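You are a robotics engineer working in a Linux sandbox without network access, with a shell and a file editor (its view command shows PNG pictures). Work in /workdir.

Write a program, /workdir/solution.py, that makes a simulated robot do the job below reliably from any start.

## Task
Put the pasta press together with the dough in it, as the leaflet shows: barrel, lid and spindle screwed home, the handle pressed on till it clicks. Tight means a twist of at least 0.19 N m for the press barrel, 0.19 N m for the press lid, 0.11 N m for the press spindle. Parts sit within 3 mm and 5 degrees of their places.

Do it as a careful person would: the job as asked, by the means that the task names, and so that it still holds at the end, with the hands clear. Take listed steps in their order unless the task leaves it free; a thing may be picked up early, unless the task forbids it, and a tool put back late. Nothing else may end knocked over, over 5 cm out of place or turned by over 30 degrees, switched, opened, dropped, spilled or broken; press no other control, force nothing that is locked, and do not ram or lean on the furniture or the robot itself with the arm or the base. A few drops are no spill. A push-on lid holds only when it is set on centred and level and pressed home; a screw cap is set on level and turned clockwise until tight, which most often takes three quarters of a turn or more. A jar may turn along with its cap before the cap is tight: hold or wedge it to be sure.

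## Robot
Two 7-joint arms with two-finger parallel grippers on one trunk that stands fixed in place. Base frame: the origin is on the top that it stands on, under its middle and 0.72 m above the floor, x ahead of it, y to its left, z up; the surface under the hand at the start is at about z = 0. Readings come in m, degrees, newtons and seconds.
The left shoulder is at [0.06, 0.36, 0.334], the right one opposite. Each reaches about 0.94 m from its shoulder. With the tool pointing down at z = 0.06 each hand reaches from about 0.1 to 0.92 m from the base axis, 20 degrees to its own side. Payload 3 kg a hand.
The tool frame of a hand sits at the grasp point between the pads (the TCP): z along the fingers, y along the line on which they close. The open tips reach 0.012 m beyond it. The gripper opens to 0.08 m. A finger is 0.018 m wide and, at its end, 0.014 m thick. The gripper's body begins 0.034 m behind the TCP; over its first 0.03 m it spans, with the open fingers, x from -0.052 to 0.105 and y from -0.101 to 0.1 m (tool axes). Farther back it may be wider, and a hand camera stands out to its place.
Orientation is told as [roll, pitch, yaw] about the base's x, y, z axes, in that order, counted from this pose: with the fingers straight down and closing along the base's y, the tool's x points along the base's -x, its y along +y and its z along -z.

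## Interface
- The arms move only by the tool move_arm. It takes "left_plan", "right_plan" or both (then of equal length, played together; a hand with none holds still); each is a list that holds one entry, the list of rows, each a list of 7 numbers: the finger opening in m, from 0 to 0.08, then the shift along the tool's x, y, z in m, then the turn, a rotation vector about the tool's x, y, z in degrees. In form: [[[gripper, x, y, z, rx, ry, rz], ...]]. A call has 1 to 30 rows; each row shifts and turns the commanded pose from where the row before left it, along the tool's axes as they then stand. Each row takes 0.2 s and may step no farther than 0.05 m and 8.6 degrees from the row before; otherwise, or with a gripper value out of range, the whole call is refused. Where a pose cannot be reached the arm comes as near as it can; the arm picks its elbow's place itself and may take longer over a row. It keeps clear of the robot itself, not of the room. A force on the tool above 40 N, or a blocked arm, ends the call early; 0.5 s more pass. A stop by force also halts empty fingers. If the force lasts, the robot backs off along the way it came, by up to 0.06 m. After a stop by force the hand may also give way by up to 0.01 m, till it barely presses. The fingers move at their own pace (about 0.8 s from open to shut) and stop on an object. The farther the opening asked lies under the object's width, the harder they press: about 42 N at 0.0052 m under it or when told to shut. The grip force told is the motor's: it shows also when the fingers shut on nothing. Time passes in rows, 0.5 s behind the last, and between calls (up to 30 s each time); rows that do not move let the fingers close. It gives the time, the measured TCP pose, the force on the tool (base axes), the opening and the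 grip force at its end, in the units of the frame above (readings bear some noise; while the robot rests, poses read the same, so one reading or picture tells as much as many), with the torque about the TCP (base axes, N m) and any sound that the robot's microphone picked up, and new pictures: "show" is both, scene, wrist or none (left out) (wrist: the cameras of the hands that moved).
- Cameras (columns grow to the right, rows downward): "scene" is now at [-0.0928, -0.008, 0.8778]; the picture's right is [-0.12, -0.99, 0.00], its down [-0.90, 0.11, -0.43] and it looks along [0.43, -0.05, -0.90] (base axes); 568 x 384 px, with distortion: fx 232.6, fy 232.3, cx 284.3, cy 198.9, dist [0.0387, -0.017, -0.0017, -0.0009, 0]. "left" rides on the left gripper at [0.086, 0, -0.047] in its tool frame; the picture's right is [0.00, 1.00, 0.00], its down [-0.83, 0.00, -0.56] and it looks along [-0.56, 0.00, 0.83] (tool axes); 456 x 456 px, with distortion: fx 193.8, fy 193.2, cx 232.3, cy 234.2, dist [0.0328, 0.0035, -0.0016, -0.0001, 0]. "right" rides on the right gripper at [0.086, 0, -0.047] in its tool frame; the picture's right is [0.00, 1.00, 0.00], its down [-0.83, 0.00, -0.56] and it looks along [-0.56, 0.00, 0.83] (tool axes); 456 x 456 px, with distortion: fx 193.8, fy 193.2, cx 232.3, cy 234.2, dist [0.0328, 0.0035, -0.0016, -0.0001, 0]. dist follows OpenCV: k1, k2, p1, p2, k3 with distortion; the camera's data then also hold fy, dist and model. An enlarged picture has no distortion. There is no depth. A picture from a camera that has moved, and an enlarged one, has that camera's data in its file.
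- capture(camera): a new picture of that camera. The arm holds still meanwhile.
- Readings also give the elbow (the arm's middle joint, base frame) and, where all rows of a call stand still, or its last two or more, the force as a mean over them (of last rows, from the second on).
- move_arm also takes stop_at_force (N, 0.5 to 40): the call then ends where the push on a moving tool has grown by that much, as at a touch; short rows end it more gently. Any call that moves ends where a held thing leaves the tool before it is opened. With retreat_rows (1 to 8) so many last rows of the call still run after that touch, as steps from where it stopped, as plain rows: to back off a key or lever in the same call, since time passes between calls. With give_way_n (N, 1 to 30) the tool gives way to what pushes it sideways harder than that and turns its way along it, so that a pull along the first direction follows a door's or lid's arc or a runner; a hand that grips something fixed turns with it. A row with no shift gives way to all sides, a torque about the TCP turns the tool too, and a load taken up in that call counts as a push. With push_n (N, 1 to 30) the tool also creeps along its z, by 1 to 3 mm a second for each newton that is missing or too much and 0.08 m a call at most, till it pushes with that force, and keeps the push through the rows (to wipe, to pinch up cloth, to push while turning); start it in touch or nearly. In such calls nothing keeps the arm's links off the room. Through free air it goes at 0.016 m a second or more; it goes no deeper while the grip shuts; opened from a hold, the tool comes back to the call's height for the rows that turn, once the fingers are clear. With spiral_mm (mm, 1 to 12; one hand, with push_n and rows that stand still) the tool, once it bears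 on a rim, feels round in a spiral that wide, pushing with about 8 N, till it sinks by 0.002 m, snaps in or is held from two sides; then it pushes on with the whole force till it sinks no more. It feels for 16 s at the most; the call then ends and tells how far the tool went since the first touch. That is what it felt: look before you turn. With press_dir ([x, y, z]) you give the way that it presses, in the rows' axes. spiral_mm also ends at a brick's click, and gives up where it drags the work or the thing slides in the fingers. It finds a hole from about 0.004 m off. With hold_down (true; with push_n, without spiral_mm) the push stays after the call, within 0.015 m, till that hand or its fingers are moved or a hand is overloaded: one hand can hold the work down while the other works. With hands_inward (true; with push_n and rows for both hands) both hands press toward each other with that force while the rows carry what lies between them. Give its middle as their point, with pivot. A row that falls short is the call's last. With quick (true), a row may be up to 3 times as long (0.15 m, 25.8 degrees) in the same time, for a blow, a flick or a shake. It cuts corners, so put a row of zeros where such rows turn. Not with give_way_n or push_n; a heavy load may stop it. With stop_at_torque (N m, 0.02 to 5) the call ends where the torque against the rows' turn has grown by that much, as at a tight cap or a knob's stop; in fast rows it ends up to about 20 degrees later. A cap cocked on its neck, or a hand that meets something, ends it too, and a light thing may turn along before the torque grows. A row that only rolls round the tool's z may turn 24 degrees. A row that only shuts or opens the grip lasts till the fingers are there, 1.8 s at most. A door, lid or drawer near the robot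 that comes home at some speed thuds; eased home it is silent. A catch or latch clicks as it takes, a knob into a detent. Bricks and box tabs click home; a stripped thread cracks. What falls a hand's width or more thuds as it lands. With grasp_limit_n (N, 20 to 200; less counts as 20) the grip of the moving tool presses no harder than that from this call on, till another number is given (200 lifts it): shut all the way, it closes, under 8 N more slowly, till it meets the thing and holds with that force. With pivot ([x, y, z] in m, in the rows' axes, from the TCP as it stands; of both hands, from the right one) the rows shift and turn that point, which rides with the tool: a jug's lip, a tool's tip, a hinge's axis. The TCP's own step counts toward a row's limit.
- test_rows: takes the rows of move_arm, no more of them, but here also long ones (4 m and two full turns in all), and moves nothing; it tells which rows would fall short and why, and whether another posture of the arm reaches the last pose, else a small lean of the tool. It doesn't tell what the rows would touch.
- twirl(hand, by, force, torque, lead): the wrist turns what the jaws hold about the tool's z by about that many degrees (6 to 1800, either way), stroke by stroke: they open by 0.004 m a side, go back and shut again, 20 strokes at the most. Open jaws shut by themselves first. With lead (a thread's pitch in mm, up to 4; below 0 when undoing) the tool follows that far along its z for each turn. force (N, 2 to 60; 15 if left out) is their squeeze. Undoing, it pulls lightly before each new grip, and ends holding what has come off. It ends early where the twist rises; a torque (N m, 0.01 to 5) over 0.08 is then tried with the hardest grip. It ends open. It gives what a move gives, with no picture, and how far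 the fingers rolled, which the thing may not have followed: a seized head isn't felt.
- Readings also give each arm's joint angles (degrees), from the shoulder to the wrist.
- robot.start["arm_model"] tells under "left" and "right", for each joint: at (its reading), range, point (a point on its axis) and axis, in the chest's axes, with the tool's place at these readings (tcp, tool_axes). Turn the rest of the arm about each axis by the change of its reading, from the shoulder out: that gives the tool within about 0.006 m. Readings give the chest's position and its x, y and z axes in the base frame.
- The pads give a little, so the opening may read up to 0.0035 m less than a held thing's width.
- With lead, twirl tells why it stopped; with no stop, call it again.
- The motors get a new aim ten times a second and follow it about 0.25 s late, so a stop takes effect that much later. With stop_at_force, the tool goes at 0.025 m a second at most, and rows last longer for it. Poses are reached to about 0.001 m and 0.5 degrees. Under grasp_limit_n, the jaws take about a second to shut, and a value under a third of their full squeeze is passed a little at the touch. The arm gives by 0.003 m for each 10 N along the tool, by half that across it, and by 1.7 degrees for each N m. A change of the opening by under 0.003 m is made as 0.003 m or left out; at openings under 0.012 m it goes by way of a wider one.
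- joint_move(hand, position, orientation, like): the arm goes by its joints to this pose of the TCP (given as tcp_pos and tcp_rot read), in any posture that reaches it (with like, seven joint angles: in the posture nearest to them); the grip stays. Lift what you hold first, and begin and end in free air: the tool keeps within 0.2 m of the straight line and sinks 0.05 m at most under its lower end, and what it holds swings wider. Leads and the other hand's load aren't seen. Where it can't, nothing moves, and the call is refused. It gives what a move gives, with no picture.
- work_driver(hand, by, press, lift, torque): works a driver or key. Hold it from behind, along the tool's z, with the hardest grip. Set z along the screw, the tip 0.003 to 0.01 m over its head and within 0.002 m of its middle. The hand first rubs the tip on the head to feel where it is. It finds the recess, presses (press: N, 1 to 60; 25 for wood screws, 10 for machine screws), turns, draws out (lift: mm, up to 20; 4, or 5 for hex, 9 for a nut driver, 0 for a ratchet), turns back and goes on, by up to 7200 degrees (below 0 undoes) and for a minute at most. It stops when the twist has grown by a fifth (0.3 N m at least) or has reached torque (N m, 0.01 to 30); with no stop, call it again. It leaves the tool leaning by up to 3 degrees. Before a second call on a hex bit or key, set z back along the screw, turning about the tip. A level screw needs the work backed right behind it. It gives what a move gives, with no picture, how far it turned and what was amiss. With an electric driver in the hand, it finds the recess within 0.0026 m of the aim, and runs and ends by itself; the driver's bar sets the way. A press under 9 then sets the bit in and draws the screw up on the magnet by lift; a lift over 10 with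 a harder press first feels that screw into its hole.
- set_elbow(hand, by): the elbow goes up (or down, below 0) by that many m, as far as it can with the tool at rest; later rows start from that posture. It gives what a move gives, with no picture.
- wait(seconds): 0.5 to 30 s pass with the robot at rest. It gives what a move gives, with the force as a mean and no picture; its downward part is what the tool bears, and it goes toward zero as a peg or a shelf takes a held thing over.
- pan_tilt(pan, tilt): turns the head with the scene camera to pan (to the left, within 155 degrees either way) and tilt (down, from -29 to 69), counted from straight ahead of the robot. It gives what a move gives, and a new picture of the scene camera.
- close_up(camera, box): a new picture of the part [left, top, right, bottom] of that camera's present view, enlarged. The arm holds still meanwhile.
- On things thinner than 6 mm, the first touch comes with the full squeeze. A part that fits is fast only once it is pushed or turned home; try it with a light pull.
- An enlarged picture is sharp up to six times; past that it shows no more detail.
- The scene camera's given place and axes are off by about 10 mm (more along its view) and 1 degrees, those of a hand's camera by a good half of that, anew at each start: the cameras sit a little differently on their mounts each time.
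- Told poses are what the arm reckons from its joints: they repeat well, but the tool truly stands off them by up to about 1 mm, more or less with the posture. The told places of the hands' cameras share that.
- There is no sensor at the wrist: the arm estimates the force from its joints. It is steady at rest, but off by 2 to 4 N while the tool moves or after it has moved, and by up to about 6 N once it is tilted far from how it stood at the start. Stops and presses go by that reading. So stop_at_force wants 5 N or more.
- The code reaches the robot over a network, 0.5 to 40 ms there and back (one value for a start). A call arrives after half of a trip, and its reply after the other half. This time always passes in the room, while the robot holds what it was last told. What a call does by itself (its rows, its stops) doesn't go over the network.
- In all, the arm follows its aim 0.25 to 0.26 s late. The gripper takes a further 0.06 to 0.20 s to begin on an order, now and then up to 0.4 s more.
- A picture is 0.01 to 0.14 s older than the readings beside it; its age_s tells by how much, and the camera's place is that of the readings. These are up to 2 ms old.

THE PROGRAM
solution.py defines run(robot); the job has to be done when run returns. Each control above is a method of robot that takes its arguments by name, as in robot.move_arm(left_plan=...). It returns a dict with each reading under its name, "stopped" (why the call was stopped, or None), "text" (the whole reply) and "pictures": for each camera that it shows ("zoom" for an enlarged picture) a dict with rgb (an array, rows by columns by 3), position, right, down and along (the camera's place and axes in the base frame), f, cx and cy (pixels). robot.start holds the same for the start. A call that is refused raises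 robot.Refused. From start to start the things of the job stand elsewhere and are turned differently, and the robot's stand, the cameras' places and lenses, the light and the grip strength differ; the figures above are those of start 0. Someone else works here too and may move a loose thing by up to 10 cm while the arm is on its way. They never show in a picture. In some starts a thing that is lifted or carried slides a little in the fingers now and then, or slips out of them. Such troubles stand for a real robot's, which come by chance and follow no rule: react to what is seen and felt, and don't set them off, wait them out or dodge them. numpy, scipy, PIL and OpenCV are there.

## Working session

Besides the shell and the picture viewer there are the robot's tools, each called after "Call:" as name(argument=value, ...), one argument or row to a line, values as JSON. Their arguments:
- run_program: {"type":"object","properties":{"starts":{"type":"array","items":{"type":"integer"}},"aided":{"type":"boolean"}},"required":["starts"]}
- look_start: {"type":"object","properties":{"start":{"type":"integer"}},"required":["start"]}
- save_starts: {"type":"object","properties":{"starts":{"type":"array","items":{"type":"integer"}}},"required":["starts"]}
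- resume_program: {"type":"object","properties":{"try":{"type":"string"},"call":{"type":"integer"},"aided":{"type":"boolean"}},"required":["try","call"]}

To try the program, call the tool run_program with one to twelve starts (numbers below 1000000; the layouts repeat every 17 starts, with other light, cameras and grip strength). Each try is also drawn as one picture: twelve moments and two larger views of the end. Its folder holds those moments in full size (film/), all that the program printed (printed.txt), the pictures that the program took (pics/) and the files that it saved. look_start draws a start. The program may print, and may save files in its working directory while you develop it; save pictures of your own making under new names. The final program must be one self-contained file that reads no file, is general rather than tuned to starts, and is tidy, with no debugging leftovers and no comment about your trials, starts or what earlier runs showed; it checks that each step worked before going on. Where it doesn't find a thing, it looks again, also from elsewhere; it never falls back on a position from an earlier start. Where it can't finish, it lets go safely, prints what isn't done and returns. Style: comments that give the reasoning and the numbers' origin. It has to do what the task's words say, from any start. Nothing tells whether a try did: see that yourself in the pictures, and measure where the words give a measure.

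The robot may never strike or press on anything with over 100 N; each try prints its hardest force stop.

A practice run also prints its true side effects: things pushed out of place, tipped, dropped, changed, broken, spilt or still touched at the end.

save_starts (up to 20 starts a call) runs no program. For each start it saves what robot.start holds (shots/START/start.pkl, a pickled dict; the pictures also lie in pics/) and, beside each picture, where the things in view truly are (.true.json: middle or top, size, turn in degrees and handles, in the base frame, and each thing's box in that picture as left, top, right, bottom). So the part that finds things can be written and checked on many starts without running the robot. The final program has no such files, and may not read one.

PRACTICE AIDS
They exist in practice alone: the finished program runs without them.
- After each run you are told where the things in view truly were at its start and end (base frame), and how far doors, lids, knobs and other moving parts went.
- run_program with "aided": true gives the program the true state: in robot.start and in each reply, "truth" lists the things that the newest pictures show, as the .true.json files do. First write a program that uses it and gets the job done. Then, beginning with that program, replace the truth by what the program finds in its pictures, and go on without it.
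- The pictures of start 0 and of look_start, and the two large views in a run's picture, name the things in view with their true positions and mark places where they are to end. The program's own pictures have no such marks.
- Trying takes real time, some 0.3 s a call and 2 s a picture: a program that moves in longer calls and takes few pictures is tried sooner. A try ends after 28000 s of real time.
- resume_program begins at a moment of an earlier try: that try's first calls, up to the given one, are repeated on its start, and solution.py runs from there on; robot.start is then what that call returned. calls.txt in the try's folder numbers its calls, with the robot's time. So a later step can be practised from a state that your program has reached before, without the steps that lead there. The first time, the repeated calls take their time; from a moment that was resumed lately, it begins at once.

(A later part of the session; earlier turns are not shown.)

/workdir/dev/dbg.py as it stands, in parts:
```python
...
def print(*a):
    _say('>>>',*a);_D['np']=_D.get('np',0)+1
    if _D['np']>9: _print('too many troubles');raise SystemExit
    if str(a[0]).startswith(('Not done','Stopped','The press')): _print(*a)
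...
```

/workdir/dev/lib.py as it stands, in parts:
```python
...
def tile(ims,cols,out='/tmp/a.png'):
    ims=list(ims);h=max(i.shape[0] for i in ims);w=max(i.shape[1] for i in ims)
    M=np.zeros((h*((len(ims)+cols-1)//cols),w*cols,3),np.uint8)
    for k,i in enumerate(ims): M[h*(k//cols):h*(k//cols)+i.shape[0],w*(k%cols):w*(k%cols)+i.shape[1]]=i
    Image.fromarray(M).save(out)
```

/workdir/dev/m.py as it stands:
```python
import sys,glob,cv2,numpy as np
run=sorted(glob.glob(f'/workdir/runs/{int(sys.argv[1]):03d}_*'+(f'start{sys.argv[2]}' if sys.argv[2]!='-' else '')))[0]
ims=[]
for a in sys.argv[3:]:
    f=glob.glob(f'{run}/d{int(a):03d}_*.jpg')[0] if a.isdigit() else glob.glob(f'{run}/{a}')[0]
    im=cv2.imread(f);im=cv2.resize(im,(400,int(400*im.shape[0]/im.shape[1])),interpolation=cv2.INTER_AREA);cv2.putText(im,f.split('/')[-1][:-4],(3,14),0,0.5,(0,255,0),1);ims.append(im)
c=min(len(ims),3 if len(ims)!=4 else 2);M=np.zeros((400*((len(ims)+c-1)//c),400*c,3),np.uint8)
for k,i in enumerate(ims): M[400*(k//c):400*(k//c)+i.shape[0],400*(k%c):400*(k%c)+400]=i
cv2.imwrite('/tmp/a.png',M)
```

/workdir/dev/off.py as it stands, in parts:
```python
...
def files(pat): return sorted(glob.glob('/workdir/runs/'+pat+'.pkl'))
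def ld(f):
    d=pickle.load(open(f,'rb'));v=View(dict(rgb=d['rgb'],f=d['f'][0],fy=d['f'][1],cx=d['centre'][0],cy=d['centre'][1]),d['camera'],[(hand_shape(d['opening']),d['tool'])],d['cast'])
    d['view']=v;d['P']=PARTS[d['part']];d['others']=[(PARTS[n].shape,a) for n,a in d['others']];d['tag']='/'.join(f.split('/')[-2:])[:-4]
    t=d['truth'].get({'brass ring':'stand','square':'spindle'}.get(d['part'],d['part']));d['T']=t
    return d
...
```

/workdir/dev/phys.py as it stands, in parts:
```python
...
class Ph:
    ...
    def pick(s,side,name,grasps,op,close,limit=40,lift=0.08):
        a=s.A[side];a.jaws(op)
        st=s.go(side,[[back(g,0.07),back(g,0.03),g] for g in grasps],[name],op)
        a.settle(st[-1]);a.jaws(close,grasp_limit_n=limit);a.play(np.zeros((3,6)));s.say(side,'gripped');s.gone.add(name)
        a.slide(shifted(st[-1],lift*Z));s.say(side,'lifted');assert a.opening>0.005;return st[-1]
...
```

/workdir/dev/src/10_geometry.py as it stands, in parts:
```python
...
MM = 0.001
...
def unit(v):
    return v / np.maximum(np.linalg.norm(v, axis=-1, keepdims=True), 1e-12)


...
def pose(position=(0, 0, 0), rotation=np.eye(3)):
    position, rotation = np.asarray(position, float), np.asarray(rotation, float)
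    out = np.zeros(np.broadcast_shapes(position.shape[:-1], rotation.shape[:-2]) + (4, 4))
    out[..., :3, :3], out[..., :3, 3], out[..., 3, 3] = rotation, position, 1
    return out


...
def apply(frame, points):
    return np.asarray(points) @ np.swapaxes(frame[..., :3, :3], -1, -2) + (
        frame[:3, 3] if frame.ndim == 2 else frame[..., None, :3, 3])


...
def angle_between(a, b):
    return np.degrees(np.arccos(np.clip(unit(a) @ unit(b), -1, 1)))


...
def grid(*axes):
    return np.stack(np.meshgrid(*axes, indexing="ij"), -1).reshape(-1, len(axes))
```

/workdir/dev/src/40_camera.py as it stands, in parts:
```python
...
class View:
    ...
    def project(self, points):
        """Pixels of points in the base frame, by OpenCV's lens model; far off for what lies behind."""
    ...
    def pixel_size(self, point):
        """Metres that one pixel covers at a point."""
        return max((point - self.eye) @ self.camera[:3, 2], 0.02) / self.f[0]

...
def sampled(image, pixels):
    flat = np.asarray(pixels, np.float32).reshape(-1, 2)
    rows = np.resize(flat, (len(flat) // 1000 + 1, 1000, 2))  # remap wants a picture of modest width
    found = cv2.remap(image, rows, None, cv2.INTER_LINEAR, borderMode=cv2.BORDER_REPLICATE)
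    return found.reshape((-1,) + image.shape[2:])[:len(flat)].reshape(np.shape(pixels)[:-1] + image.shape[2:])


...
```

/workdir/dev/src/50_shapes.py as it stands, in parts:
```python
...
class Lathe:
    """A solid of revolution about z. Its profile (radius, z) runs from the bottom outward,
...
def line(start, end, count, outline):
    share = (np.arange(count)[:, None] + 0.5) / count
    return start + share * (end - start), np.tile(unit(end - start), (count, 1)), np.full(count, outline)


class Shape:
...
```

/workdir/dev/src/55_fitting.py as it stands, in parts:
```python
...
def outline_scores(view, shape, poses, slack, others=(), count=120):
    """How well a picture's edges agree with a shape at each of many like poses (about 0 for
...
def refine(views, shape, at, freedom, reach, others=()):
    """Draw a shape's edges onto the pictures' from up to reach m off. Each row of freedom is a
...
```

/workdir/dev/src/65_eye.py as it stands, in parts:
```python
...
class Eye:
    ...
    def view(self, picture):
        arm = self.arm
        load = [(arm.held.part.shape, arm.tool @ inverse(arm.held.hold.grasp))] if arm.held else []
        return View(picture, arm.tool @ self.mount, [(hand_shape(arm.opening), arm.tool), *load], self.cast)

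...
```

```bash
cd /workdir/dev; ./sm 33 12; W=230 ./lg 33 6 'barrel|BARREL|HANDOVER' 30
```

```text
== start1 barrel:2.9 lid:3.0  0neg [1606 c415] END ['spindle', 'handle'] 
[115] die: the die has slipped out of the fingers
[606] spindle: the spindle is not where it was
[668] spindle: the spindle is not where it was
[760] spindle: the spindle is not where it was
[926] spindle: no hand can take it
[1103] spindle: no hand can take it
[1176] spindle: no hand can take it
[1265] spindle: the spindle is not where it was
[1441] spindle: no hand can take it
[1599] spindle: no hand can take it
[1606] Not done: spindle, handle
== start2 barrel:3.0 lid:3.0 spindle:4.0  0neg [904 c106] END [] 
[602] spindle: the spindle does not go in
== start3 barrel:3.0 lid:3.0  0neg [799 c162] END ['spindle', 'handle'] 
[115] die: the fingers met something on the way to the die
[128] die: the fingers met something on the way to the die
[139] die: the fingers met something on the way to the die
[151] die: the fingers met something on the way to the die
[162] die: the fingers met something on the way to the die
[174] die: the fingers met something on the way to the die
[256] barrel: the right arm finds no way
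[760] spindle: no hand can take it
[778] spindle: no hand can take it
[790] spindle: no hand can take it
[799] Not done: spindle, handle
== start4  0neg [224 c97] END ['barrel', 'dough', 'piston', 'lid', 'spindle', 'handle'] 
[151] barrel: the right arm finds no way
[157] barrel: the right arm finds no way
[164] barrel: the right arm finds no way
[171] barrel: the right arm finds no way
[178] barrel: the right arm finds no way
[185] barrel: the right arm finds no way
[190] barrel: the right arm finds no way
[195] barrel: the right arm finds no way
[200] barrel: the right arm finds no way
[206] barrel: the right arm finds no way
[224] Not done: barrel, dough, piston, lid, spindle, handle
== start5 barrel:3.0 lid:3.0 spindle:0.0 spindle:4.1  0neg [1268 c103] END [] 
[1021] spindle: it has not run down its thread
== start6 barrel:3.0 lid:3.0  0neg [1005 c210] END ['spindle', 'handle'] 
[266] barrel: the barrel has slid in the fingers
[486] dough: the dough has slipped out of the fingers
[530] dough: the fingers missed the dough
[532] dough: no hand can take it
[580] dough: the fingers missed the dough
[582] dough: no hand can take it
[896] spindle: the spindle does not go in
[923] spindle: the spindle does not go in
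[949] spindle: the spindle does not go in
[981] spindle: the spindle does not go in
[1005] Not done: spindle, handle
== start7 barrel:3.0 lid:3.0  0neg [757 c132] END ['spindle', 'handle'] 
[152] die: the die is not where it was
[383] dough: no hand can take it
[399] dough: no hand can take it
[411] dough: no hand can take it
[424] dough: no hand can take it
[696] spindle: no hand can take it
[706] spindle: no hand can take it
[718] spindle: no hand can take it
[730] spindle: no hand can take it
[747] spindle: no hand can take it
[757] Not done: spindle, handle
== start9 barrel:0.0 barrel:3.0  0neg [991 c270] END ['piston', 'lid', 'spindle', 'handle'] 
[169] barrel: the brass ring is not where it was
[247] barrel: the brass ring is not where it was
[310] barrel: the brass ring is not where it was
[450] barrel: the barrel does not sit straight
[784] piston: it does not sit in its place
[840] piston: the fingers missed the piston
[874] piston: the fingers missed the piston
[910] piston: the fingers missed the piston
[948] piston: the fingers missed the piston
[987] piston: the fingers missed the piston
[991] Not done: piston, lid, spindle, handle
== start12  0neg [264 c114] END ['barrel', 'dough', 'piston', 'lid', 'spindle', 'handle'] 
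[120] barrel: no hand can take it
[141] barrel: no hand can take it
[154] barrel: no hand can take it
[166] barrel: no hand can take it
[179] barrel: no hand can take it
[192] barrel: no hand can take it
[208] barrel: no hand can take it
[223] barrel: no hand can take it
[237] barrel: no hand can take it
[250] barrel: no hand can take it
[264] Not done: barrel, dough, piston, lid, spindle, handle
[41] vantage (0.32, -0.2) {die: 0.75, stand: 0.7, holder: 0.4, barrel: 0.74, dough: 0.8, piston: 0.81, handle: 0.79}
[84] vantage (0.32, 0.6) {die: 0.75, stand: 0.7, holder: 0.4, barrel: 0.74, dough: 0.8, piston: 0.81, handle: 0.79}
[106] vantage (0.32, -0.6) {die: 0.75, stand: 0.7, holder: 0.79, barrel: 0.74, dough: 0.8, piston: 0.81, handle: 0.79, lid: 0.78, spindle: 0.62}
[106] barrel [ 0.191 -0.2795 0.0253] tilt 92 err [-1. -1.5 -0.7] true 93/176
[193] d021_in_press_barrel w 0.04 at [ 0.4026 -0.5046 0.1004] tilt 0.3 yaw 7 err [ 210.6 -226.3 121.9] true 93/176
[193] NEG RESULT barrel False
[193] FIRST barrel merit -5.06 left hold p[2.1 0. 4.9] tilt 135.0 w54 q [58. 58. 6. 69. 30. 80. 46.] seat None 
[233] d022_locate_barrel w 0.75 at [ 0.2373 -0.2816 0.0256] tilt 90.6 yaw -18 err [-2.1 -0.6 -0.9] true 93/176
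[236] d023_locate_barrel w 0.67 at [ 0.2387 -0.2819 0.0276] tilt 91.8 yaw -1 err [-0.7 -0.9 0.2] true 93/176
[242] d024_hand_barrel w 0.72 at [ 0.2377 -0.2822 0.0722] tilt 123.2 yaw 176 err [-1. -0.7 0.2] true 124/172 hold p[0.2 0.1 4. ] tilt 165.5 w54 open 0.0543 grip 36.0
[242] NEXT barrel merit -3.86 left hold p[0.2 0.1 4. ] tilt 165.5 w54 q [ 34. 25. 9. 127. 120. 66. 76.] seat None HANDOVER hold p[ 0. 0. 82.] tilt 0.0 w47
[262] d025_hand_barrel w 0.42 at [ 0.4197 -0.157 0.1997] tilt 118.0 yaw -58 err [ 0.9 -0.6 1.4] true 119/-65 hold p[-2.7 0.3 3.2] tilt -135.9 w54 open 0.0532 grip 32.7
[266] >>> barrel: the barrel has slid in the fingers
[268] NEXT barrel merit -3.91 left hold p[-2.7 0.3 3.2] tilt -135.9 w54 q [ 52. 25. -11. 122. 106. 69. -92.] seat None HANDOVER hold p[ 0. 0. 82.] tilt 0.0 w47
[293] d026_hand_barrel w 0.52 at [ 0.4058 -0.1571 0.1879] tilt 74.2 yaw -147 err [ 0.1 -1.4 -0.1] true 73/-141 hold p[-3.1 0.2 3.9] tilt -135.0 w54 open 0.0532 grip 32.6
[307] d027_hand_barrel w 0.67 at [ 0.4054 -0.1552 0.1884] tilt 75.5 yaw -49 err [-0. 0.2 0.3] true 75/-146 hold p[ 3. -0.2 83.5] tilt 0.2 w47 open 0.0468 grip 35.5
[307] NEXT barrel merit -0.24 right hold p[ 3. -0.2 83.5] tilt 0.2 w47 q [-19. -20. 0. 152. 0. 48. 34.] seat 0.118 [ 0.4065 -0.5055] 
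[315] d028_hand_barrel w 0.66 at [ 0.4339 -0.4849 0.1723] tilt 0.5 yaw -53 err [-0. -0.5 -1.2] true 1/-102 hold p[ 3. 0.1 84.3] tilt 0.4 w47 open 0.0468 grip 34.8
[319] d030_hand_barrel w 0.72 at [ 0.406 -0.505 0.1444] tilt 0.8 yaw -53 err [-0.2 0.6 -0.1] true 1/-102 hold p[ 4. -0. 83.2] tilt 1.1 w47 open 0.0468 grip 35.7
[323] d031_hand_barrel w 0.72 at [ 0.4074 -0.505 0.1218] tilt 0.5 yaw -53 err [-0.9 0.3 0.3] true 0/-102 hold p[ 4. 0. 83.2] tilt 1.1 w47 open 0.0468 grip 35.2
[326] d032_hand_barrel w 0.71 at [ 0.4058 -0.5039 0.1215] tilt 0.4 yaw -52 err [-0.9 0.2 0. ] true 0/-101 hold p[ 4. 0. 83.2] tilt 1.1 w47 open 0.0468 grip 35.4
[329] d033_hand_barrel w 0.76 at [ 0.4054 -0.5039 0.1224] tilt 0.2 yaw -53 err [-0.5 -0. -0.1] true 0/-102 hold p[ 4. 0. 83.2] tilt 1.1 w47 open 0.0468 grip 35.3
[338] d034_in_press_barrel w 0.72 at [ 0.4059 -0.5039 0.1065] tilt 0.2 yaw 7 err [-0.9 0.2 0. ] true 0/-102
[453] SCREWED barrel 3.0333333333333337
[641] d047_aim_barrel w 0.82 at [ 0.4063 -0.5046 0.1002] tilt 0.3 yaw 8 err [ 0.4 -0.4 -0.3] true 0/-101
[696] d058_aim_barrel w 0.60 at [ 0.4067 -0.5047 0.1001] tilt 0.3 yaw 8 err [ 0.9 -0.5 -0.4] true 0/-101
[701] d060_aim_barrel w 0.63 at [ 0.4066 -0.5048 0.1001] tilt 0.3 yaw 9 err [ 0.7 -0.6 -0.4] true 0/-101
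[704] d062_aim_barrel w 0.60 at [ 0.4066 -0.5046 0.0998] tilt 0.3 yaw 10 err [ 0.7 -0.4 -0.7] true 0/-101
[735] d069_aim_barrel w 0.56 at [ 0.4064 -0.5051 0.1005] tilt 0.3 yaw 9 err [ 0.5 -0.9 -0. ] true 0/-101
[738] d071_aim_barrel w 0.64 at [ 0.4064 -0.5052 0.1004] tilt 0.3 yaw 10 err [ 0.5 -1. -0.1] true 0/-101
```

```bash
cd /workdir/dev; awk '/FIRST spindle/{f=1} f' ../runs/033_start6/log.txt | sed -E "s/ +/ /g; s/ c[0-9]+\]/]/; s/'//g; s/0000000[0-9]*//g" | cut -c1-230 | head -60
```

```text
[850] FIRST spindle merit -3.70 right hold p[-3.5 0. 78.3] tilt -52.0 w26 q [-43. 6. -3. 157. -38. 44. -20.] seat None 
[856] d078_locate_spindle w 0.48 at [ 0.1227 -0.6308 -0.0001] tilt 83.1 yaw 7 err [-0.4 -0.2 -4.5] true 84/-110
[859] d079_locate_spindle w 0.48 at [ 0.1241 -0.6304 -0.0007] tilt 81.5 yaw 7 err [ 0.9 -0.2 -3.8] true 84/-110
[866] d080_hand_spindle w 0.72 at [ 0.1244 -0.6309 0.0423] tilt 84.3 yaw 5 err [ 1.5 -0.2 -3.1] true 85/-108 hold p[-6.4 0. 78. ] tilt -54.7 w26 open 0.0252 grip 35.6
[866] NEXT spindle merit -2.88 right hold p[-6.4 0. 78. ] tilt -54.7 w26 q [ -38. 29. 0. 107. -7. 98. -185.] seat 0.036 [ 0.3585 -0.6313] 
[874] d081_hand_spindle w 0.42 at [ 0.3803 -0.6435 0.078 ] tilt 0.3 yaw 150 err [-3.8 1.7 1.6] true 0/-18 hold p[-6.8 0. 77.8] tilt -55.1 w26 open 0.0252 grip 35.8
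[874] d082_aim_holder w 0.78 at [ 0.3602 -0.63 -0.0005] tilt 0.2 yaw 0 err [ 0.3 0. -0.5] true 0/-90
[878] d083_hand_spindle w 0.42 at [ 0.3603 -0.6299 0.06 ] tilt 1.0 yaw 150 err [-2.9 1. 1.6] true 1/-18 hold p[-6.5 0. 77.9] tilt -54.7 w26 open 0.0252 grip 35.7
[878] d084_aim_holder w 0.80 at [ 0.36 -0.6309 -0.0005] tilt 0.2 yaw 0 err [ 0.1 -0.9 -0.5] true 0/-90
[880] d085_hand_spindle w 0.42 at [ 0.3596 -0.6308 0.0403] tilt 0.6 yaw 150 err [-3.9 2.1 1. ] true 0/-18 hold p[-6.3 -0. 78. ] tilt -54.4 w26 open 0.0252 grip 35.8
[880] d086_aim_holder w 0.71 at [ 0.3596 -0.6303 -0.0002] tilt 0.2 yaw 0 err [-0.3 -0.3 -0.2] true 0/-90
[884] d087_hand_spindle w 0.42 at [ 0.3638 -0.6327 0.0405] tilt 2.0 yaw 150 err [-1.4 0.3 0.1] true 0/-18 hold p[-6.5 -0. 77.9] tilt -54.7 w26 open 0.0252 grip 36.1
[884] d088_aim_holder w 0.70 at [ 0.3603 -0.6306 -0.0002] tilt 0.2 yaw 0 err [ 0.4 -0.6 -0.2] true 0/-90
[887] move_arm {stop_at_force: 6} z 0.1157 F [2.1, -0.8, -0.6] Tz 0.07 w 0.0252 grip 36.2 stopped in row 4 (right hand): touch; s line, as far along as the tool got
[888] move_arm {stop_at_force: 6} z 0.1157 F [2.8, -0.1, -0.2] Tz 0.15 w 0.0252 grip 36.1 stopped in row 3 (right hand): touch; s line, as far along as the tool got
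[895] move_arm {push_n: 8, spiral_mm: 3, press_dir: [0.8181497174250235, -0.013045335959207094, 0.5748572510520032]} z 0.085 F [1.4, -2.3, 0.2] Tz -0.01 w 0.0252 grip 36.1 the right tool went since the first touch: [0.0002, 0.002,
[896] move_arm {stop_at_force: 6} z 0.085 F [1.0, -1.3, -0.5] Tz 0.04 w 0.0252 grip 36.1 stopped in row 2 (right hand): touch; s line, as far along as the tool got
[896] lowered [-0.2 2. 2.3] F [ 1. -1.3 -0.5]
[896] >>> spindle: the spindle does not go in
[898] NEXT spindle merit -2.96 right hold p[-6.5 -0. 77.9] tilt -54.7 w26 q [ -38. 29. -0. 107. -7. 98. -185.] seat 0.036 [ 0.3585 -0.6313] 
[900] d089_hand_spindle w 0.42 at [ 0.3794 -0.6435 0.0781] tilt 0.5 yaw 150 err [-3.2 1.7 1.8] true 1/-18 hold p[-6.8 -0.1 77.8] tilt -54.8 w26 open 0.0252 grip 36.2
[900] d090_aim_holder w 0.77 at [ 0.3626 -0.6299 -0.0006] tilt 0.2 yaw 0 err [-0.3 0.1 -0.6] true 0/-90
[904] d091_hand_spindle w 0.44 at [ 0.3617 -0.6298 0.0606] tilt 0.4 yaw 150 err [-2.9 1.2 2.2] true 1/-18 hold p[-7. -0.1 77.7] tilt -55.2 w26 open 0.0252 grip 36.3
[904] d092_aim_holder w 0.81 at [ 0.363 -0.6302 -0.0001] tilt 0.2 yaw 0 err [ 0.1 -0.2 -0.1] true 0/-90
[909] d093_hand_spindle w 0.43 at [ 0.3626 -0.6298 0.0413] tilt 0.4 yaw 150 err [-3. 2.1 1.9] true 1/-18 hold p[-7. -0.1 77.7] tilt -55.1 w26 open 0.0252 grip 36.2
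[909] d094_aim_holder w 0.70 at [ 0.3629 -0.63 -0.0005] tilt 0.2 yaw 0 err [-0.1 0. -0.5] true 0/-90
[911] move_arm {stop_at_force: 6} z 0.1159 F [1.2, -2.4, -0.7] Tz -0.27 w 0.0252 grip 35.6 stopped in row 4 (right hand): touch; s line, as far along as the tool got
[912] move_arm {stop_at_force: 6} z 0.1159 F [0.8, -1.8, -0.2] Tz -0.21 w 0.0252 grip 35.7 stopped in row 3 (right hand): touch; s line, as far along as the tool got
[922] move_arm {push_n: 8, spiral_mm: 3, press_dir: [0.8241261886220156, -0.007908266025161148, 0.5663510259157521]} z 0.0846 F [1.8, -2.1, -0.4] Tz 0.14 w 0.0252 grip 36.0 the right tool went since the first touch: [-0.0025, 0.00
[923] move_arm {stop_at_force: 6} z 0.0846 F [1.5, -1.9, -0.3] Tz 0.14 w 0.0252 grip 36.2 stopped in row 2 (right hand): touch; s line, as far along as the tool got
[923] lowered [-1.6 2.1 2.4] F [ 1.5 -1.9 -0.3]
[923] >>> spindle: the spindle does not go in
[925] NEXT spindle merit -2.96 right hold p[-7. -0.1 77.7] tilt -55.1 w26 q [ -38. 30. 1. 107. -7. 98. -185.] seat 0.036 [ 0.3585 -0.6313] 
[927] d095_hand_spindle w 0.41 at [ 0.3811 -0.6444 0.0777] tilt 0.4 yaw 150 err [-2.9 1.9 1.3] true 1/-19 hold p[-6.6 -0. 77.5] tilt -55.6 w26 open 0.0252 grip 35.6
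[927] d096_aim_holder w 0.78 at [ 0.3647 -0.6304 -0.0006] tilt 0.2 yaw -0 err [-0.2 -0.4 -0.6] true 0/-90
[931] d097_hand_spindle w 0.41 at [ 0.3655 -0.6306 0.0609] tilt 0.2 yaw 150 err [-3.5 1.5 1.5] true 0/-18 hold p[-6.9 -0. 77.4] tilt -55.9 w26 open 0.0252 grip 35.7
[931] d098_aim_holder w 0.80 at [ 0.3645 -0.6303 -0.0005] tilt 0.2 yaw 0 err [-0.4 -0.3 -0.5] true 0/-90
[935] d099_hand_spindle w 0.43 at [ 0.3649 -0.6307 0.0405] tilt 0.6 yaw 150 err [-3. 1.7 2.2] true 1/-18 hold p[-7.1 -0. 77.2] tilt -56.3 w26 open 0.0252 grip 35.4
[935] d100_aim_holder w 0.70 at [ 0.3647 -0.6301 -0.0003] tilt 0.2 yaw 0 err [-0.2 -0.1 -0.3] true 0/-90
[938] move_arm {stop_at_force: 6} z 0.1155 F [0.3, -1.5, 1.0] Tz -0.03 w 0.0252 grip 35.9 stopped in row 4 (right hand): touch; s line, as far along as the tool got
[939] move_arm {stop_at_force: 6} z 0.1155 F [-0.1, -2.0, 0.1] Tz -0.09 w 0.0252 grip 36.1 stopped in row 3 (right hand): touch; s line, as far along as the tool got
[947] move_arm {push_n: 8, spiral_mm: 3, press_dir: [0.8300122850953673, -0.007787337794850718, 0.5576907422226365]} z 0.0845 F [2.2, -1.3, 0.1] Tz 0.09 w 0.0252 grip 35.9 the right tool went since the first touch: [-0.0027, 0.001
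[949] move_arm {stop_at_force: 6} z 0.0845 F [2.3, -0.7, 0.1] Tz 0.14 w 0.0252 grip 36.2 stopped in row 2 (right hand): touch; s line, as far along as the tool got
[949] lowered [-2.5 1.6 2.5] F [ 2.3 -0.7 0.1]
[949] >>> spindle: the spindle does not go in
[951] NEXT spindle merit -2.96 right hold p[-7.1 -0. 77.2] tilt -56.3 w26 q [ -39. 31. 2. 106. -7. 100. -185.] seat 0.036 [ 0.3585 -0.6313] 
[952] d101_hand_spindle w 0.41 at [ 0.381 -0.6447 0.0766] tilt 0.3 yaw 150 err [-3.7 1.4 1.2] true 0/-18 hold p[-6.4 -0. 77.3] tilt -56.3 w26 open 0.0252 grip 36.2
[952] d102_aim_holder w 0.78 at [ 0.3653 -0.6305 -0.0008] tilt 0.2 yaw 0 err [-0.6 -0.5 -0.8] true 0/-90
[957] d103_hand_spindle w 0.43 at [ 0.3662 -0.6304 0.0608] tilt 0.6 yaw 150 err [-3.1 1.9 1.4] true 0/-19 hold p[-6.9 -0. 77. ] tilt -57.0 w26 open 0.0252 grip 35.5
[957] d104_aim_holder w 0.81 at [ 0.3656 -0.6306 -0.0005] tilt 0.2 yaw 0 err [-0.3 -0.5 -0.5] true 0/-90
[961] d105_hand_spindle w 0.42 at [ 0.3659 -0.6303 0.0407] tilt 0.9 yaw 150 err [-2.6 1.2 2.4] true 0/-18 hold p[-6.4 0.1 77.3] tilt -56.3 w26 open 0.0252 grip 36.2
[961] d106_aim_holder w 0.71 at [ 0.366 -0.6305 0.0001] tilt 0.2 yaw 0 err [ 0. -0.5 0.1] true 0/-90
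[964] d107_hand_spindle w 0.44 at [ 0.366 -0.6309 0.0411] tilt 0.5 yaw 150 err [-3.3 1.4 1.8] true 0/-18 hold p[-7. -0. 77.] tilt -57.0 w26 open 0.0252 grip 35.9
[964] d108_aim_holder w 0.71 at [ 0.3656 -0.6305 -0.0003] tilt 0.2 yaw 0 err [-0.3 -0.5 -0.3] true 0/-90
[966] move_arm {stop_at_force: 6} z 0.1153 F [1.2, 0.5, 0.8] Tz 0.15 w 0.0252 grip 36.4 stopped in row 4 (right hand): touch; s line, as far along as the tool got
[967] move_arm {stop_at_force: 6} z 0.1153 F [0.7, -0.4, 0.7] Tz 0.06 w 0.0252 grip 35.8 stopped in row 3 (right hand): touch; s line, as far along as the tool got
[980] move_arm {push_n: 8, spiral_mm: 3, press_dir: [0.8338858220671681, -0.0019266196188938434, 0.5519336227230655]} z 0.0841 F [0.2, -2.5, -1.4] Tz -0.13 w 0.0252 grip 36.1 the right tool went since the first touch: [-0.0035, 0.
[981] move_arm {stop_at_force: 6} z 0.0841 F [-0.4, -1.3, -1.7] Tz -0.08 w 0.0252 grip 36.4 stopped in row 2 (right hand): touch; s line, as far along as the tool got
[981] lowered [-3.7 1.8 2.4] F [-0.4 -1.3 -1.7]
[981] >>> spindle: the spindle does not go in
```

```bash
cd /workdir/dev; python3 m.py 33 6 79 80 81 85 86 87
```

```text
(no output)
```

View /tmp/a.png

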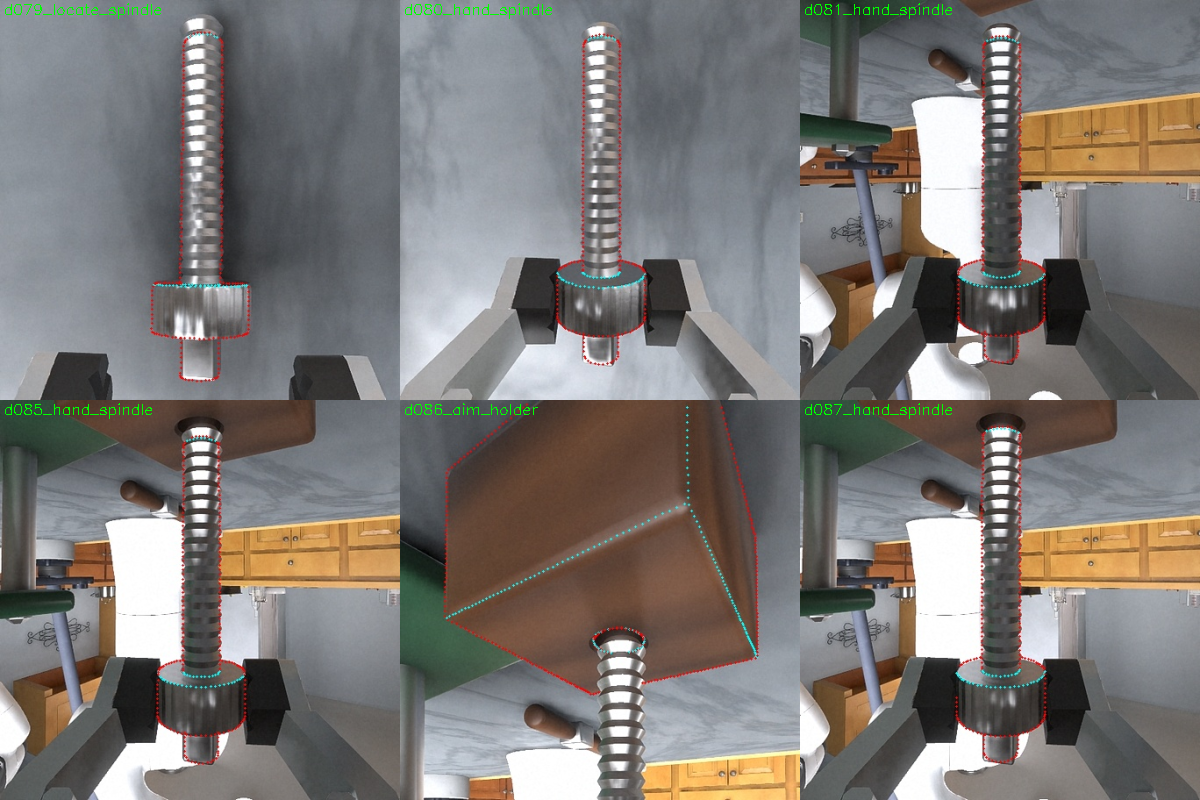

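```bash
cd /workdir/dev; cat off.py; cat lib.py | head -60; cat src/50_shapes.py; ls ../runs/*/d*spindle.pkl | wc -l
```

```text
from lib import *
import sys
PARTS={p.name:p for p in (STAND,HOLDER,SOCKET,SQUARE,*SEATS)}
def files(pat): return sorted(glob.glob('/workdir/runs/'+pat+'.pkl'))
def ld(f):
    d=pickle.load(open(f,'rb'));v=View(dict(rgb=d['rgb'],f=d['f'][0],fy=d['f'][1],cx=d['centre'][0],cy=d['centre'][1]),d['camera'],[(hand_shape(d['opening']),d['tool'])],d['cast'])
    d['view']=v;d['P']=PARTS[d['part']];d['others']=[(PARTS[n].shape,a) for n,a in d['others']];d['tag']='/'.join(f.split('/')[-2:])[:-4]
    t=d['truth'].get({'brass ring':'stand','square':'spindle'}.get(d['part'],d['part']));d['T']=t
    return d
def over(v,shape,at,others=(),n=400):
    im=v.rgb.copy();p,px,nn,wt=edges_in(v,shape,at,5*v.pixel_size(apply(at,shape.middle)),others)
    for u,k in zip(px,wt): cv2.circle(im,(int(round(u[0])),int(round(u[1]))),1,(255,0,0) if k==1 else (0,255,255),-1)
    return cv2.resize(im,(n,n),interpolation=cv2.INTER_AREA)
import glob,os,pickle,json,time
_d=os.path.dirname(os.path.abspath(__file__))
for _f in sorted(glob.glob(_d+'/src/*.py')): exec(compile(open(_f).read(),_f,'exec'))
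np.set_printoptions(precision=4,suppress=True,linewidth=200)
from PIL import Image
def tile(ims,cols,out='/tmp/a.png'):
    ims=list(ims);h=max(i.shape[0] for i in ims);w=max(i.shape[1] for i in ims)
    M=np.zeros((h*((len(ims)+cols-1)//cols),w*cols,3),np.uint8)
    for k,i in enumerate(ims): M[h*(k//cols):h*(k//cols)+i.shape[0],w*(k%cols):w*(k%cols)+i.shape[1]]=i
    Image.fromarray(M).save(out)
# -------------------------------------------------------------------- shapes
# A shape is a few solids, given in mm. A solid tells which points lie in it, and which
# edges an eye sees on it: their points and directions, and which of them are outline.

class Lathe:
    """A solid of revolution about z. Its profile (radius, z) runs from the bottom outward,
    up the outside and back inward over the top."""

    CELL = 0.2 * MM

    def __init__(self, profile, frame=np.eye(4)):
        self.profile, self.frame = np.array(profile, float) * MM, frame
        self.low = self.profile[:, 1].min() - MM
        cells = (self.profile - [0, self.low]) / self.CELL
        self.section = np.zeros((cells.max(0).astype(int) + 6)[::-1], np.uint8)
        cv2.fillPoly(self.section, [cells.round().astype(np.int32)], 1)
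        self.section = cv2.erode(self.section, np.ones((3, 3)))  # so that no edge hides itself
        radius = self.profile[:, 0].max()
        self.bounds = np.array([[-radius, -radius, self.low + MM], [radius, radius, self.profile[:, 1].max()]])
        along = unit(np.roll(self.profile, -1, 0) - self.profile)
        self.normals = np.c_[along[:, 1], -along[:, 0]]

    def holds(self, points):
        column = np.minimum(np.hypot(points[..., 0], points[..., 1]) / self.CELL, self.section.shape[1] - 1)
        row = np.clip((points[..., 2] - self.low) / self.CELL, 0, self.section.shape[0] - 1)
        return self.section[row.round().astype(int), column.round().astype(int)] > 0

    def edges(self, eye, step):
        found = []
        for i, (radius, z) in enumerate(self.profile):
            if radius > 0:
                angle = np.linspace(0, 2 * np.pi, int(2 * np.pi * radius / step) + 4, endpoint=False)
                out = np.c_[np.cos(angle), np.sin(angle), 0 * angle]
                points = radius * out + z * Z
                facing = [((eye - points) * (r * out + h * Z)).sum(1) > 0 for r, h in self.normals[[i - 1, i]]]
                seen = facing[0] | facing[1]
                found.append((points[seen], np.cross(Z, out)[seen], (facing[0] ^ facing[1])[seen]))
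            # The two lines along which the eye grazes the outer face that starts here.
            (r, h), end = self.normals[i], self.profile[(i + 1) % len(self.profile)]
            count = int(abs(end[1] - z) / step + 0.3)
            if r > 0.5 and count:
                cosine = (radius - h / r * (eye[2] - z)) / max(np.hypot(*eye[:2]), 1e-6)
                for sign in (-1, 1) if abs(cosine) < 1 else ():
                    angle = np.arctan2(eye[1], eye[0]) + sign * np.arccos(cosine)
                    out = np.array([np.cos(angle), np.sin(angle), 0])
                    found.append(line(radius * out + z * Z, end[0] * out + end[1] * Z, count, True))
        return found


class Block:
    """A box between two corners; rounded edges stand back from the sharp ones by inset."""

    def __init__(self, low, high, inset=0.0, frame=np.eye(4)):
        self.bounds, self.inset, self.frame = np.array([low, high], float) * MM, inset * MM, frame

    def holds(self, points):
        skin = self.inset + 0.2 * MM
        return ((points > self.bounds[0] + skin) & (points < self.bounds[1] - skin)).all(-1)

    def edges(self, eye, step):
        found, inner = [], self.bounds + [[self.inset], [-self.inset]]
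        for along, ends in itertools.product(range(3), itertools.product((0, 1), repeat=2)):
            across = [(along + 1) % 3, (along + 2) % 3]
            facing = [(eye[k] > self.bounds[e, k]) == e for k, e in zip(across, ends)]
            if any(facing):
                both = inner.copy()
                both[:, across] = inner[list(ends), across]
                count = int((both[1, along] - both[0, along]) / step) + 1
                found.append(line(*both, count, not all(facing)))
        return found


class Wire(Block):
    """Straight edges without a body, as pairs of ends."""

    def __init__(self, ends, frame=np.eye(4)):
        super().__init__(np.min(ends, (0, 1)), np.max(ends, (0, 1)), frame=frame)
        self.ends = np.array(ends) * MM

    def holds(self, points):
        return np.zeros(points.shape[:-1], bool)

    def edges(self, eye, step):
        return [line(a, b, int(np.linalg.norm(b - a) / step) + 1, True) for a, b in self.ends]


def line(start, end, count, outline):
    share = (np.arange(count)[:, None] + 0.5) / count
    return start + share * (end - start), np.tile(unit(end - start), (count, 1)), np.full(count, outline)


class Shape:
    def __init__(self, *solids):
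        self.solids = solids
        corners = np.vstack([apply(s.frame, grid(*s.bounds.T)) for s in solids])
        self.bounds = np.array([corners.min(0), corners.max(0)])
        self.middle = self.bounds.mean(0)
        self.reach = np.linalg.norm(np.ptp(self.bounds, axis=0)) / 2

    def holds(self, points):
        return np.any([s.holds(apply(inverse(s.frame), points)) for s in self.solids], 0)

    def hides(self, points, eye):
        """Which of the points does the shape hide from the eye? Each line of sight is tried
        where it crosses a solid's bounds, in steps that begin short for an edge's own lip."""
        hidden = np.zeros(len(points), bool)
        for s in self.solids:
            back = inverse(s.frame)
            start = apply(back, points)
            sight = apply(back, eye) - start + 1e-9
            ends = (s.bounds[:, None] - start) / sight
            near = np.maximum(ends.min(0).max(1), 0.5 * MM / np.linalg.norm(sight, axis=1))
            far = np.minimum(ends.max(0).min(1), 1)
            i = np.flatnonzero((near < far) & ~hidden)
            shares = near[i, None] + (far - near)[i, None] * np.linspace(0.01, 1, 24) ** 1.7
            hidden[i] = s.holds(start[i, None] + shares[..., None] * sight[i, None]).any(1)
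        return hidden

    def edges(self, eye, step):
        """Points, directions and outline flags of the edges in sight, in the shape's frame."""
        found = [(apply(s.frame, p), d @ s.frame[:3, :3].T, o)
                 for s in self.solids for p, d, o in s.edges(apply(inverse(s.frame), eye), step)]
        points, directions, outline = (np.concatenate(column) for column in zip(*found))
        seen = ~self.hides(points, eye)
        return points[seen], directions[seen], outline[seen]

    @functools.cache
    def cloud(self, step=4 * MM):
        """Points that fill the shape, for keeping clear of it."""
        clouds = []
        for s in self.solids:
            points = grid(*[np.linspace(a + MM / 2, b - MM / 2, int((b - a) / step) + 2) for a, b in s.bounds.T])
            rims = [p for eye in (*np.eye(3), *-np.eye(3)) for p, _, _ in s.edges(eye, step)]
            clouds.append(apply(s.frame, np.vstack([points[s.holds(points)], *rims])))
        cloud = np.vstack(clouds)
        return cloud[np.unique((cloud / step * 1.5).round(), axis=0, return_index=True)[1]]


119
```

```bash
cd /workdir/dev; cat > q.py <<'E'
from off import *
ims=[]
for f in files('033_start[256]/d*_hand_spindle'):
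    d=ld(f);t=d['T'];v=d['view']
    if t['tilt']>0.6: continue
    c=np.array(t['centre']);toward=unit((v.eye-c)*[1,1,0]);side=np.cross(Z,toward)
    elev=np.degrees(np.arcsin(unit(v.eye-c)[2]))
    print(d['tag'],t['size'],t['tilt'],round(elev))
    if abs(elev)>35: continue
    zs=np.arange(-3,97,0.08)*MM;ys=np.arange(-9,9,0.08)*MM
    P=c+(zs[None,:,None]-0.04665)*Z+ys[:,None,None]*side
    im=np.ascontiguousarray(sampled(v.rgb,v.project(P)))
    for z in range(0,97,4): cv2.line(im,(int((z+3)/.08),0),(int((z+3)/.08),25),(255,0,0),1)
    for y in (-6,-5,5,6): cv2.line(im,(0,int((y+9)/.08)),(30,int((y+9)/.08)),(255,0,0),1)
    ims.append(im)
tile(ims[::max(len(ims)//4,1)][:4],1)
E
./py q.py | head -30
```

```text
033_start2/d072_hand_spindle [0.026, 0.026, 0.094] 0 -4
033_start2/d084_hand_spindle [0.026, 0.026, 0.094] 0 -5
033_start2/d086_hand_spindle [0.026, 0.026, 0.094] 0 -5
033_start2/d088_hand_spindle [0.026, 0.026, 0.094] 0 -6
033_start2/d092_hand_spindle [0.026, 0.026, 0.094] 0 44
033_start5/d065_hand_spindle [0.026, 0.026, 0.094] 0 -1
033_start5/d073_hand_spindle [0.026, 0.026, 0.094] 0 46
033_start5/d086_hand_spindle [0.026, 0.026, 0.094] 0 44
033_start6/d081_hand_spindle [0.026, 0.026, 0.094] 0 -3
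033_start6/d085_hand_spindle [0.026, 0.026, 0.094] 0 -4
033_start6/d087_hand_spindle [0.026, 0.026, 0.094] 0 -3
033_start6/d097_hand_spindle [0.026, 0.026, 0.094] 0 -4
033_start6/d101_hand_spindle [0.026, 0.026, 0.094] 0 -5
033_start6/d103_hand_spindle [0.026, 0.026, 0.094] 0 -5
033_start6/d105_hand_spindle [0.026, 0.026, 0.094] 0 -5
033_start6/d107_hand_spindle [0.026, 0.026, 0.094] 0 -5
```

View /tmp/a.png

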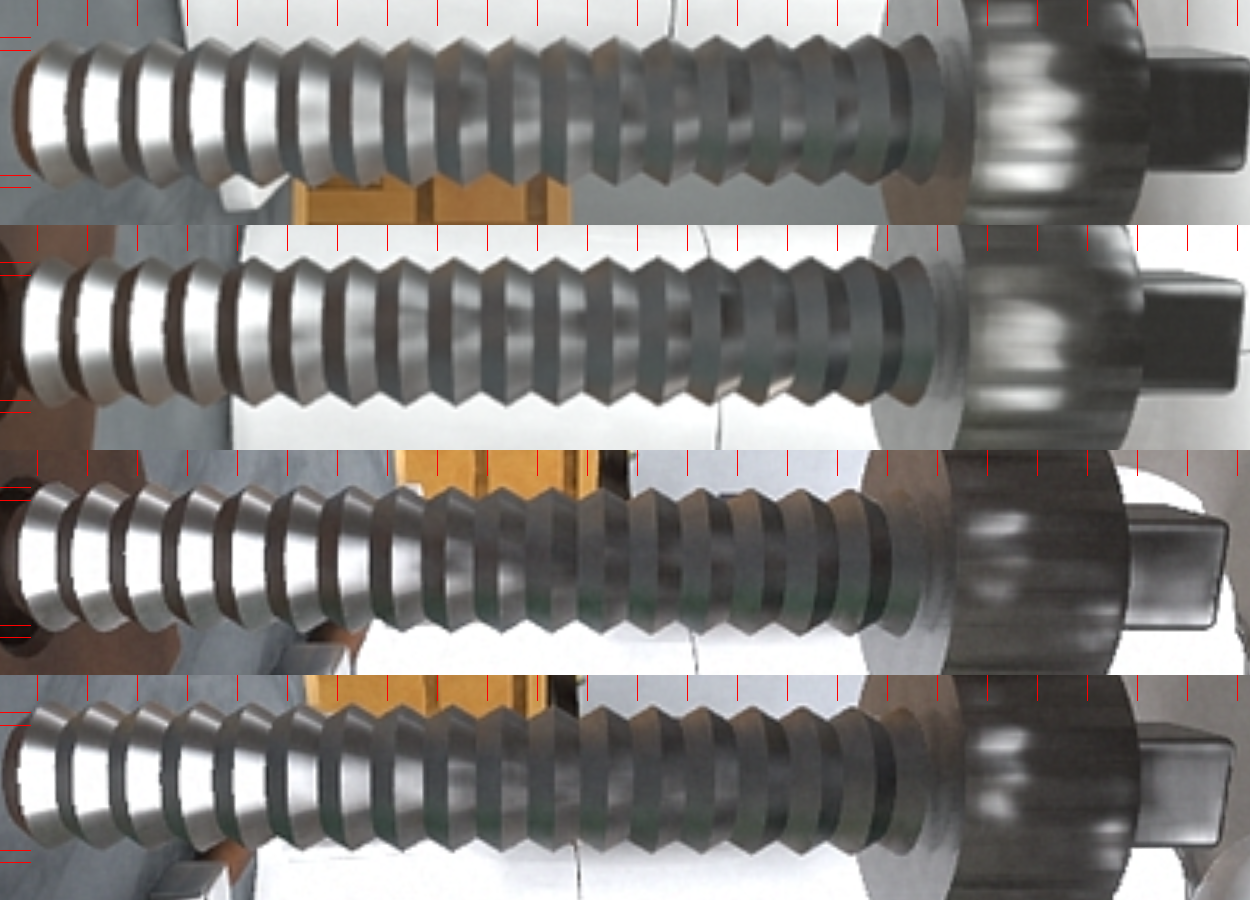

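```bash
cd /workdir/dev; cat > q.py <<'E'
from off import *
import sys
def mk(c0,c1,top,R=12.85):
    return Shape(Lathe([(0, 0), *((4.75 + 1.25 * (i % 2), 2 * i) for i in range(35)), (6,c0),(R, c0), (R, c1), (5, c1), (5, top), (0, top)]))
RID=mk(70,82,94)
def ridges(view,at,freedom,others,S=RID):
    head=apply(at,0.076*Z)
    ray=head-view.eye
    starts=pose(grid(np.arange(-.06,.061,.005),np.arange(-1,1.1,.5)*MM)@[ray,at[:3,2]])@at
    starts=np.concatenate([[at],starts])
    sc=outline_scores(view,S,starts,0.4*MM,others,count=300)
    order=np.argsort(-sc);pick=[]
    for i in order:
        if all(np.linalg.norm(starts[i][:3,3]-starts[j][:3,3])>2*MM for j in pick): pick.append(i)
        if len(pick)==3: break
    fits=[refine([view],S,starts[i],freedom,0.8*MM,others) for i in pick]
    return max(fits,key=lambda f:f[1]),[round(f[1],2) for f in fits]
if __name__=='__main__':
  for f in files('03[0-3]_start*/d*_[hl]*_spindle'):
    d=ld(f);t=d['T'];v=d['view'];at=d['at']
    if not t: continue
    c=np.array(t['centre']);e0=(apply(at,.047*Z)-c)*1000
    if np.linalg.norm(e0)>15: continue
    t0=time.time();(a,s),al=ridges(v,at,d['freedom'],d['others']);e1=(apply(a,.047*Z)-c)*1000
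    print(d['tag'][:32].ljust(32),f"px {v.pixel_size(c)*1000:.2f} el {90-angle_between(v.eye-c,at[:3,2]):.0f} | {np.linalg.norm(e0):.1f} {angle_between(at[:3,2],Z)-t['tilt']:.1f} | {np.linalg.norm(e1):.1f} {angle_between(a[:3,2],Z)-t['tilt']:.1f}",al)
E
timeout 500 ./py q.py | awk 'NR%2==0' | head -50
```

```text
033_start1/d071_locate_spindle   px 0.24 el 55 | 2.8 0.5 | 2.1 0.3 [0.53, 0.53, 0.53]
033_start1/d073_locate_spindle   px 0.23 el 53 | 2.9 0.5 | 2.2 0.2 [0.55, 0.55, 0.55]
033_start2/d068_locate_spindle   px 0.23 el 6 | 4.0 -0.7 | 1.0 0.2 [0.6, 0.32, 0.34]
033_start2/d070_hand_spindle     px 0.26 el -4 | 1.6 0.2 | 0.8 -0.3 [0.79, 0.45, 0.42]
033_start2/d074_hand_spindle     px 0.26 el -5 | 1.2 1.0 | 0.4 0.3 [0.79, 0.48, 0.62]
033_start2/d078_hand_spindle     px 0.26 el -5 | 1.3 0.8 | 0.3 0.1 [0.79, 0.49, 0.61]
033_start2/d082_hand_spindle     px 0.26 el -6 | 1.4 0.8 | 0.5 0.2 [0.84, 0.49, 0.64]
033_start2/d086_hand_spindle     px 0.26 el -6 | 1.7 1.0 | 1.2 0.4 [0.83, 0.48, 0.68]
033_start2/d090_locate_spindle   px 0.22 el 60 | 3.2 0.9 | 3.0 0.9 [0.52, 0.52, 0.51]
033_start2/d092_hand_spindle     px 0.24 el 43 | 1.6 1.2 | 1.5 0.8 [0.65, 0.61, 0.62]
033_start2/d095_hand_spindle     px 0.24 el 42 | 1.6 -0.7 | 1.7 -0.8 [0.6, 0.56, 0.59]
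033_start2/d099_hand_spindle     px 0.24 el 42 | 1.2 -0.3 | 1.4 -0.7 [0.62, 0.55, 0.61]
033_start5/d062_locate_spindle   px 0.29 el 14 | 3.4 2.9 | 2.6 3.2 [0.43, 0.44, 0.41]
033_start5/d064_hand_spindle     px 0.27 el -1 | 0.8 -0.6 | 1.0 -0.3 [0.61, 0.35, 0.35]
033_start5/d067_hand_spindle     px 0.26 el -1 | 0.8 -0.6 | 0.7 -0.4 [0.67, 0.4, 0.31]
033_start5/d071_locate_spindle   px 0.21 el 61 | 2.8 1.3 | 2.2 1.1 [0.44, 0.44, 0.44]
033_start5/d073_hand_spindle     px 0.23 el 45 | 0.5 1.3 | 0.8 0.8 [0.59, 0.58, 0.56]
033_start5/d076_hand_spindle     px 0.23 el 45 | 0.6 -1.4 | 0.7 -1.4 [0.6, 0.57, 0.59]
033_start5/d082_hand_spindle     px 0.23 el 44 | 0.4 -0.2 | 0.7 -0.3 [0.66, 0.61, 0.66]
033_start5/d086_hand_spindle     px 0.24 el 44 | 0.4 0.7 | 0.5 0.3 [0.66, 0.62, 0.42]
033_start6/d079_locate_spindle   px 0.23 el 10 | 4.0 -2.5 | 0.8 0.2 [0.69, 0.38, 0.36]
033_start6/d081_hand_spindle     px 0.25 el -3 | 4.6 0.3 | 0.9 0.4 [0.77, 0.51, 0.62]
033_start6/d085_hand_spindle     px 0.25 el -3 | 4.6 0.6 | 1.4 0.5 [0.83, 0.51, 0.75]
033_start6/d089_hand_spindle     px 0.26 el -3 | 4.2 -0.5 | 0.4 -0.3 [0.77, 0.49, 0.63]
033_start6/d093_hand_spindle     px 0.25 el -3 | 4.3 -0.6 | 0.4 -0.4 [0.81, 0.51, 0.77]
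033_start6/d097_hand_spindle     px 0.25 el -4 | 4.3 0.2 | 0.7 0.3 [0.79, 0.51, 0.68]
033_start6/d101_hand_spindle     px 0.25 el -5 | 4.3 0.3 | 1.1 0.5 [0.8, 0.51, 0.63]
033_start6/d105_hand_spindle     px 0.26 el -4 | 3.9 0.9 | 0.8 0.1 [0.83, 0.53, 0.67]
033_start6/d109_hand_spindle     px 0.25 el -4 | 4.3 0.3 | 0.7 0.4 [0.69, 0.47, 0.41]
033_start6/d111_hand_spindle     px 0.25 el -4 | 4.2 0.3 | 0.3 0.5 [0.62, 0.46, 0.38]
```

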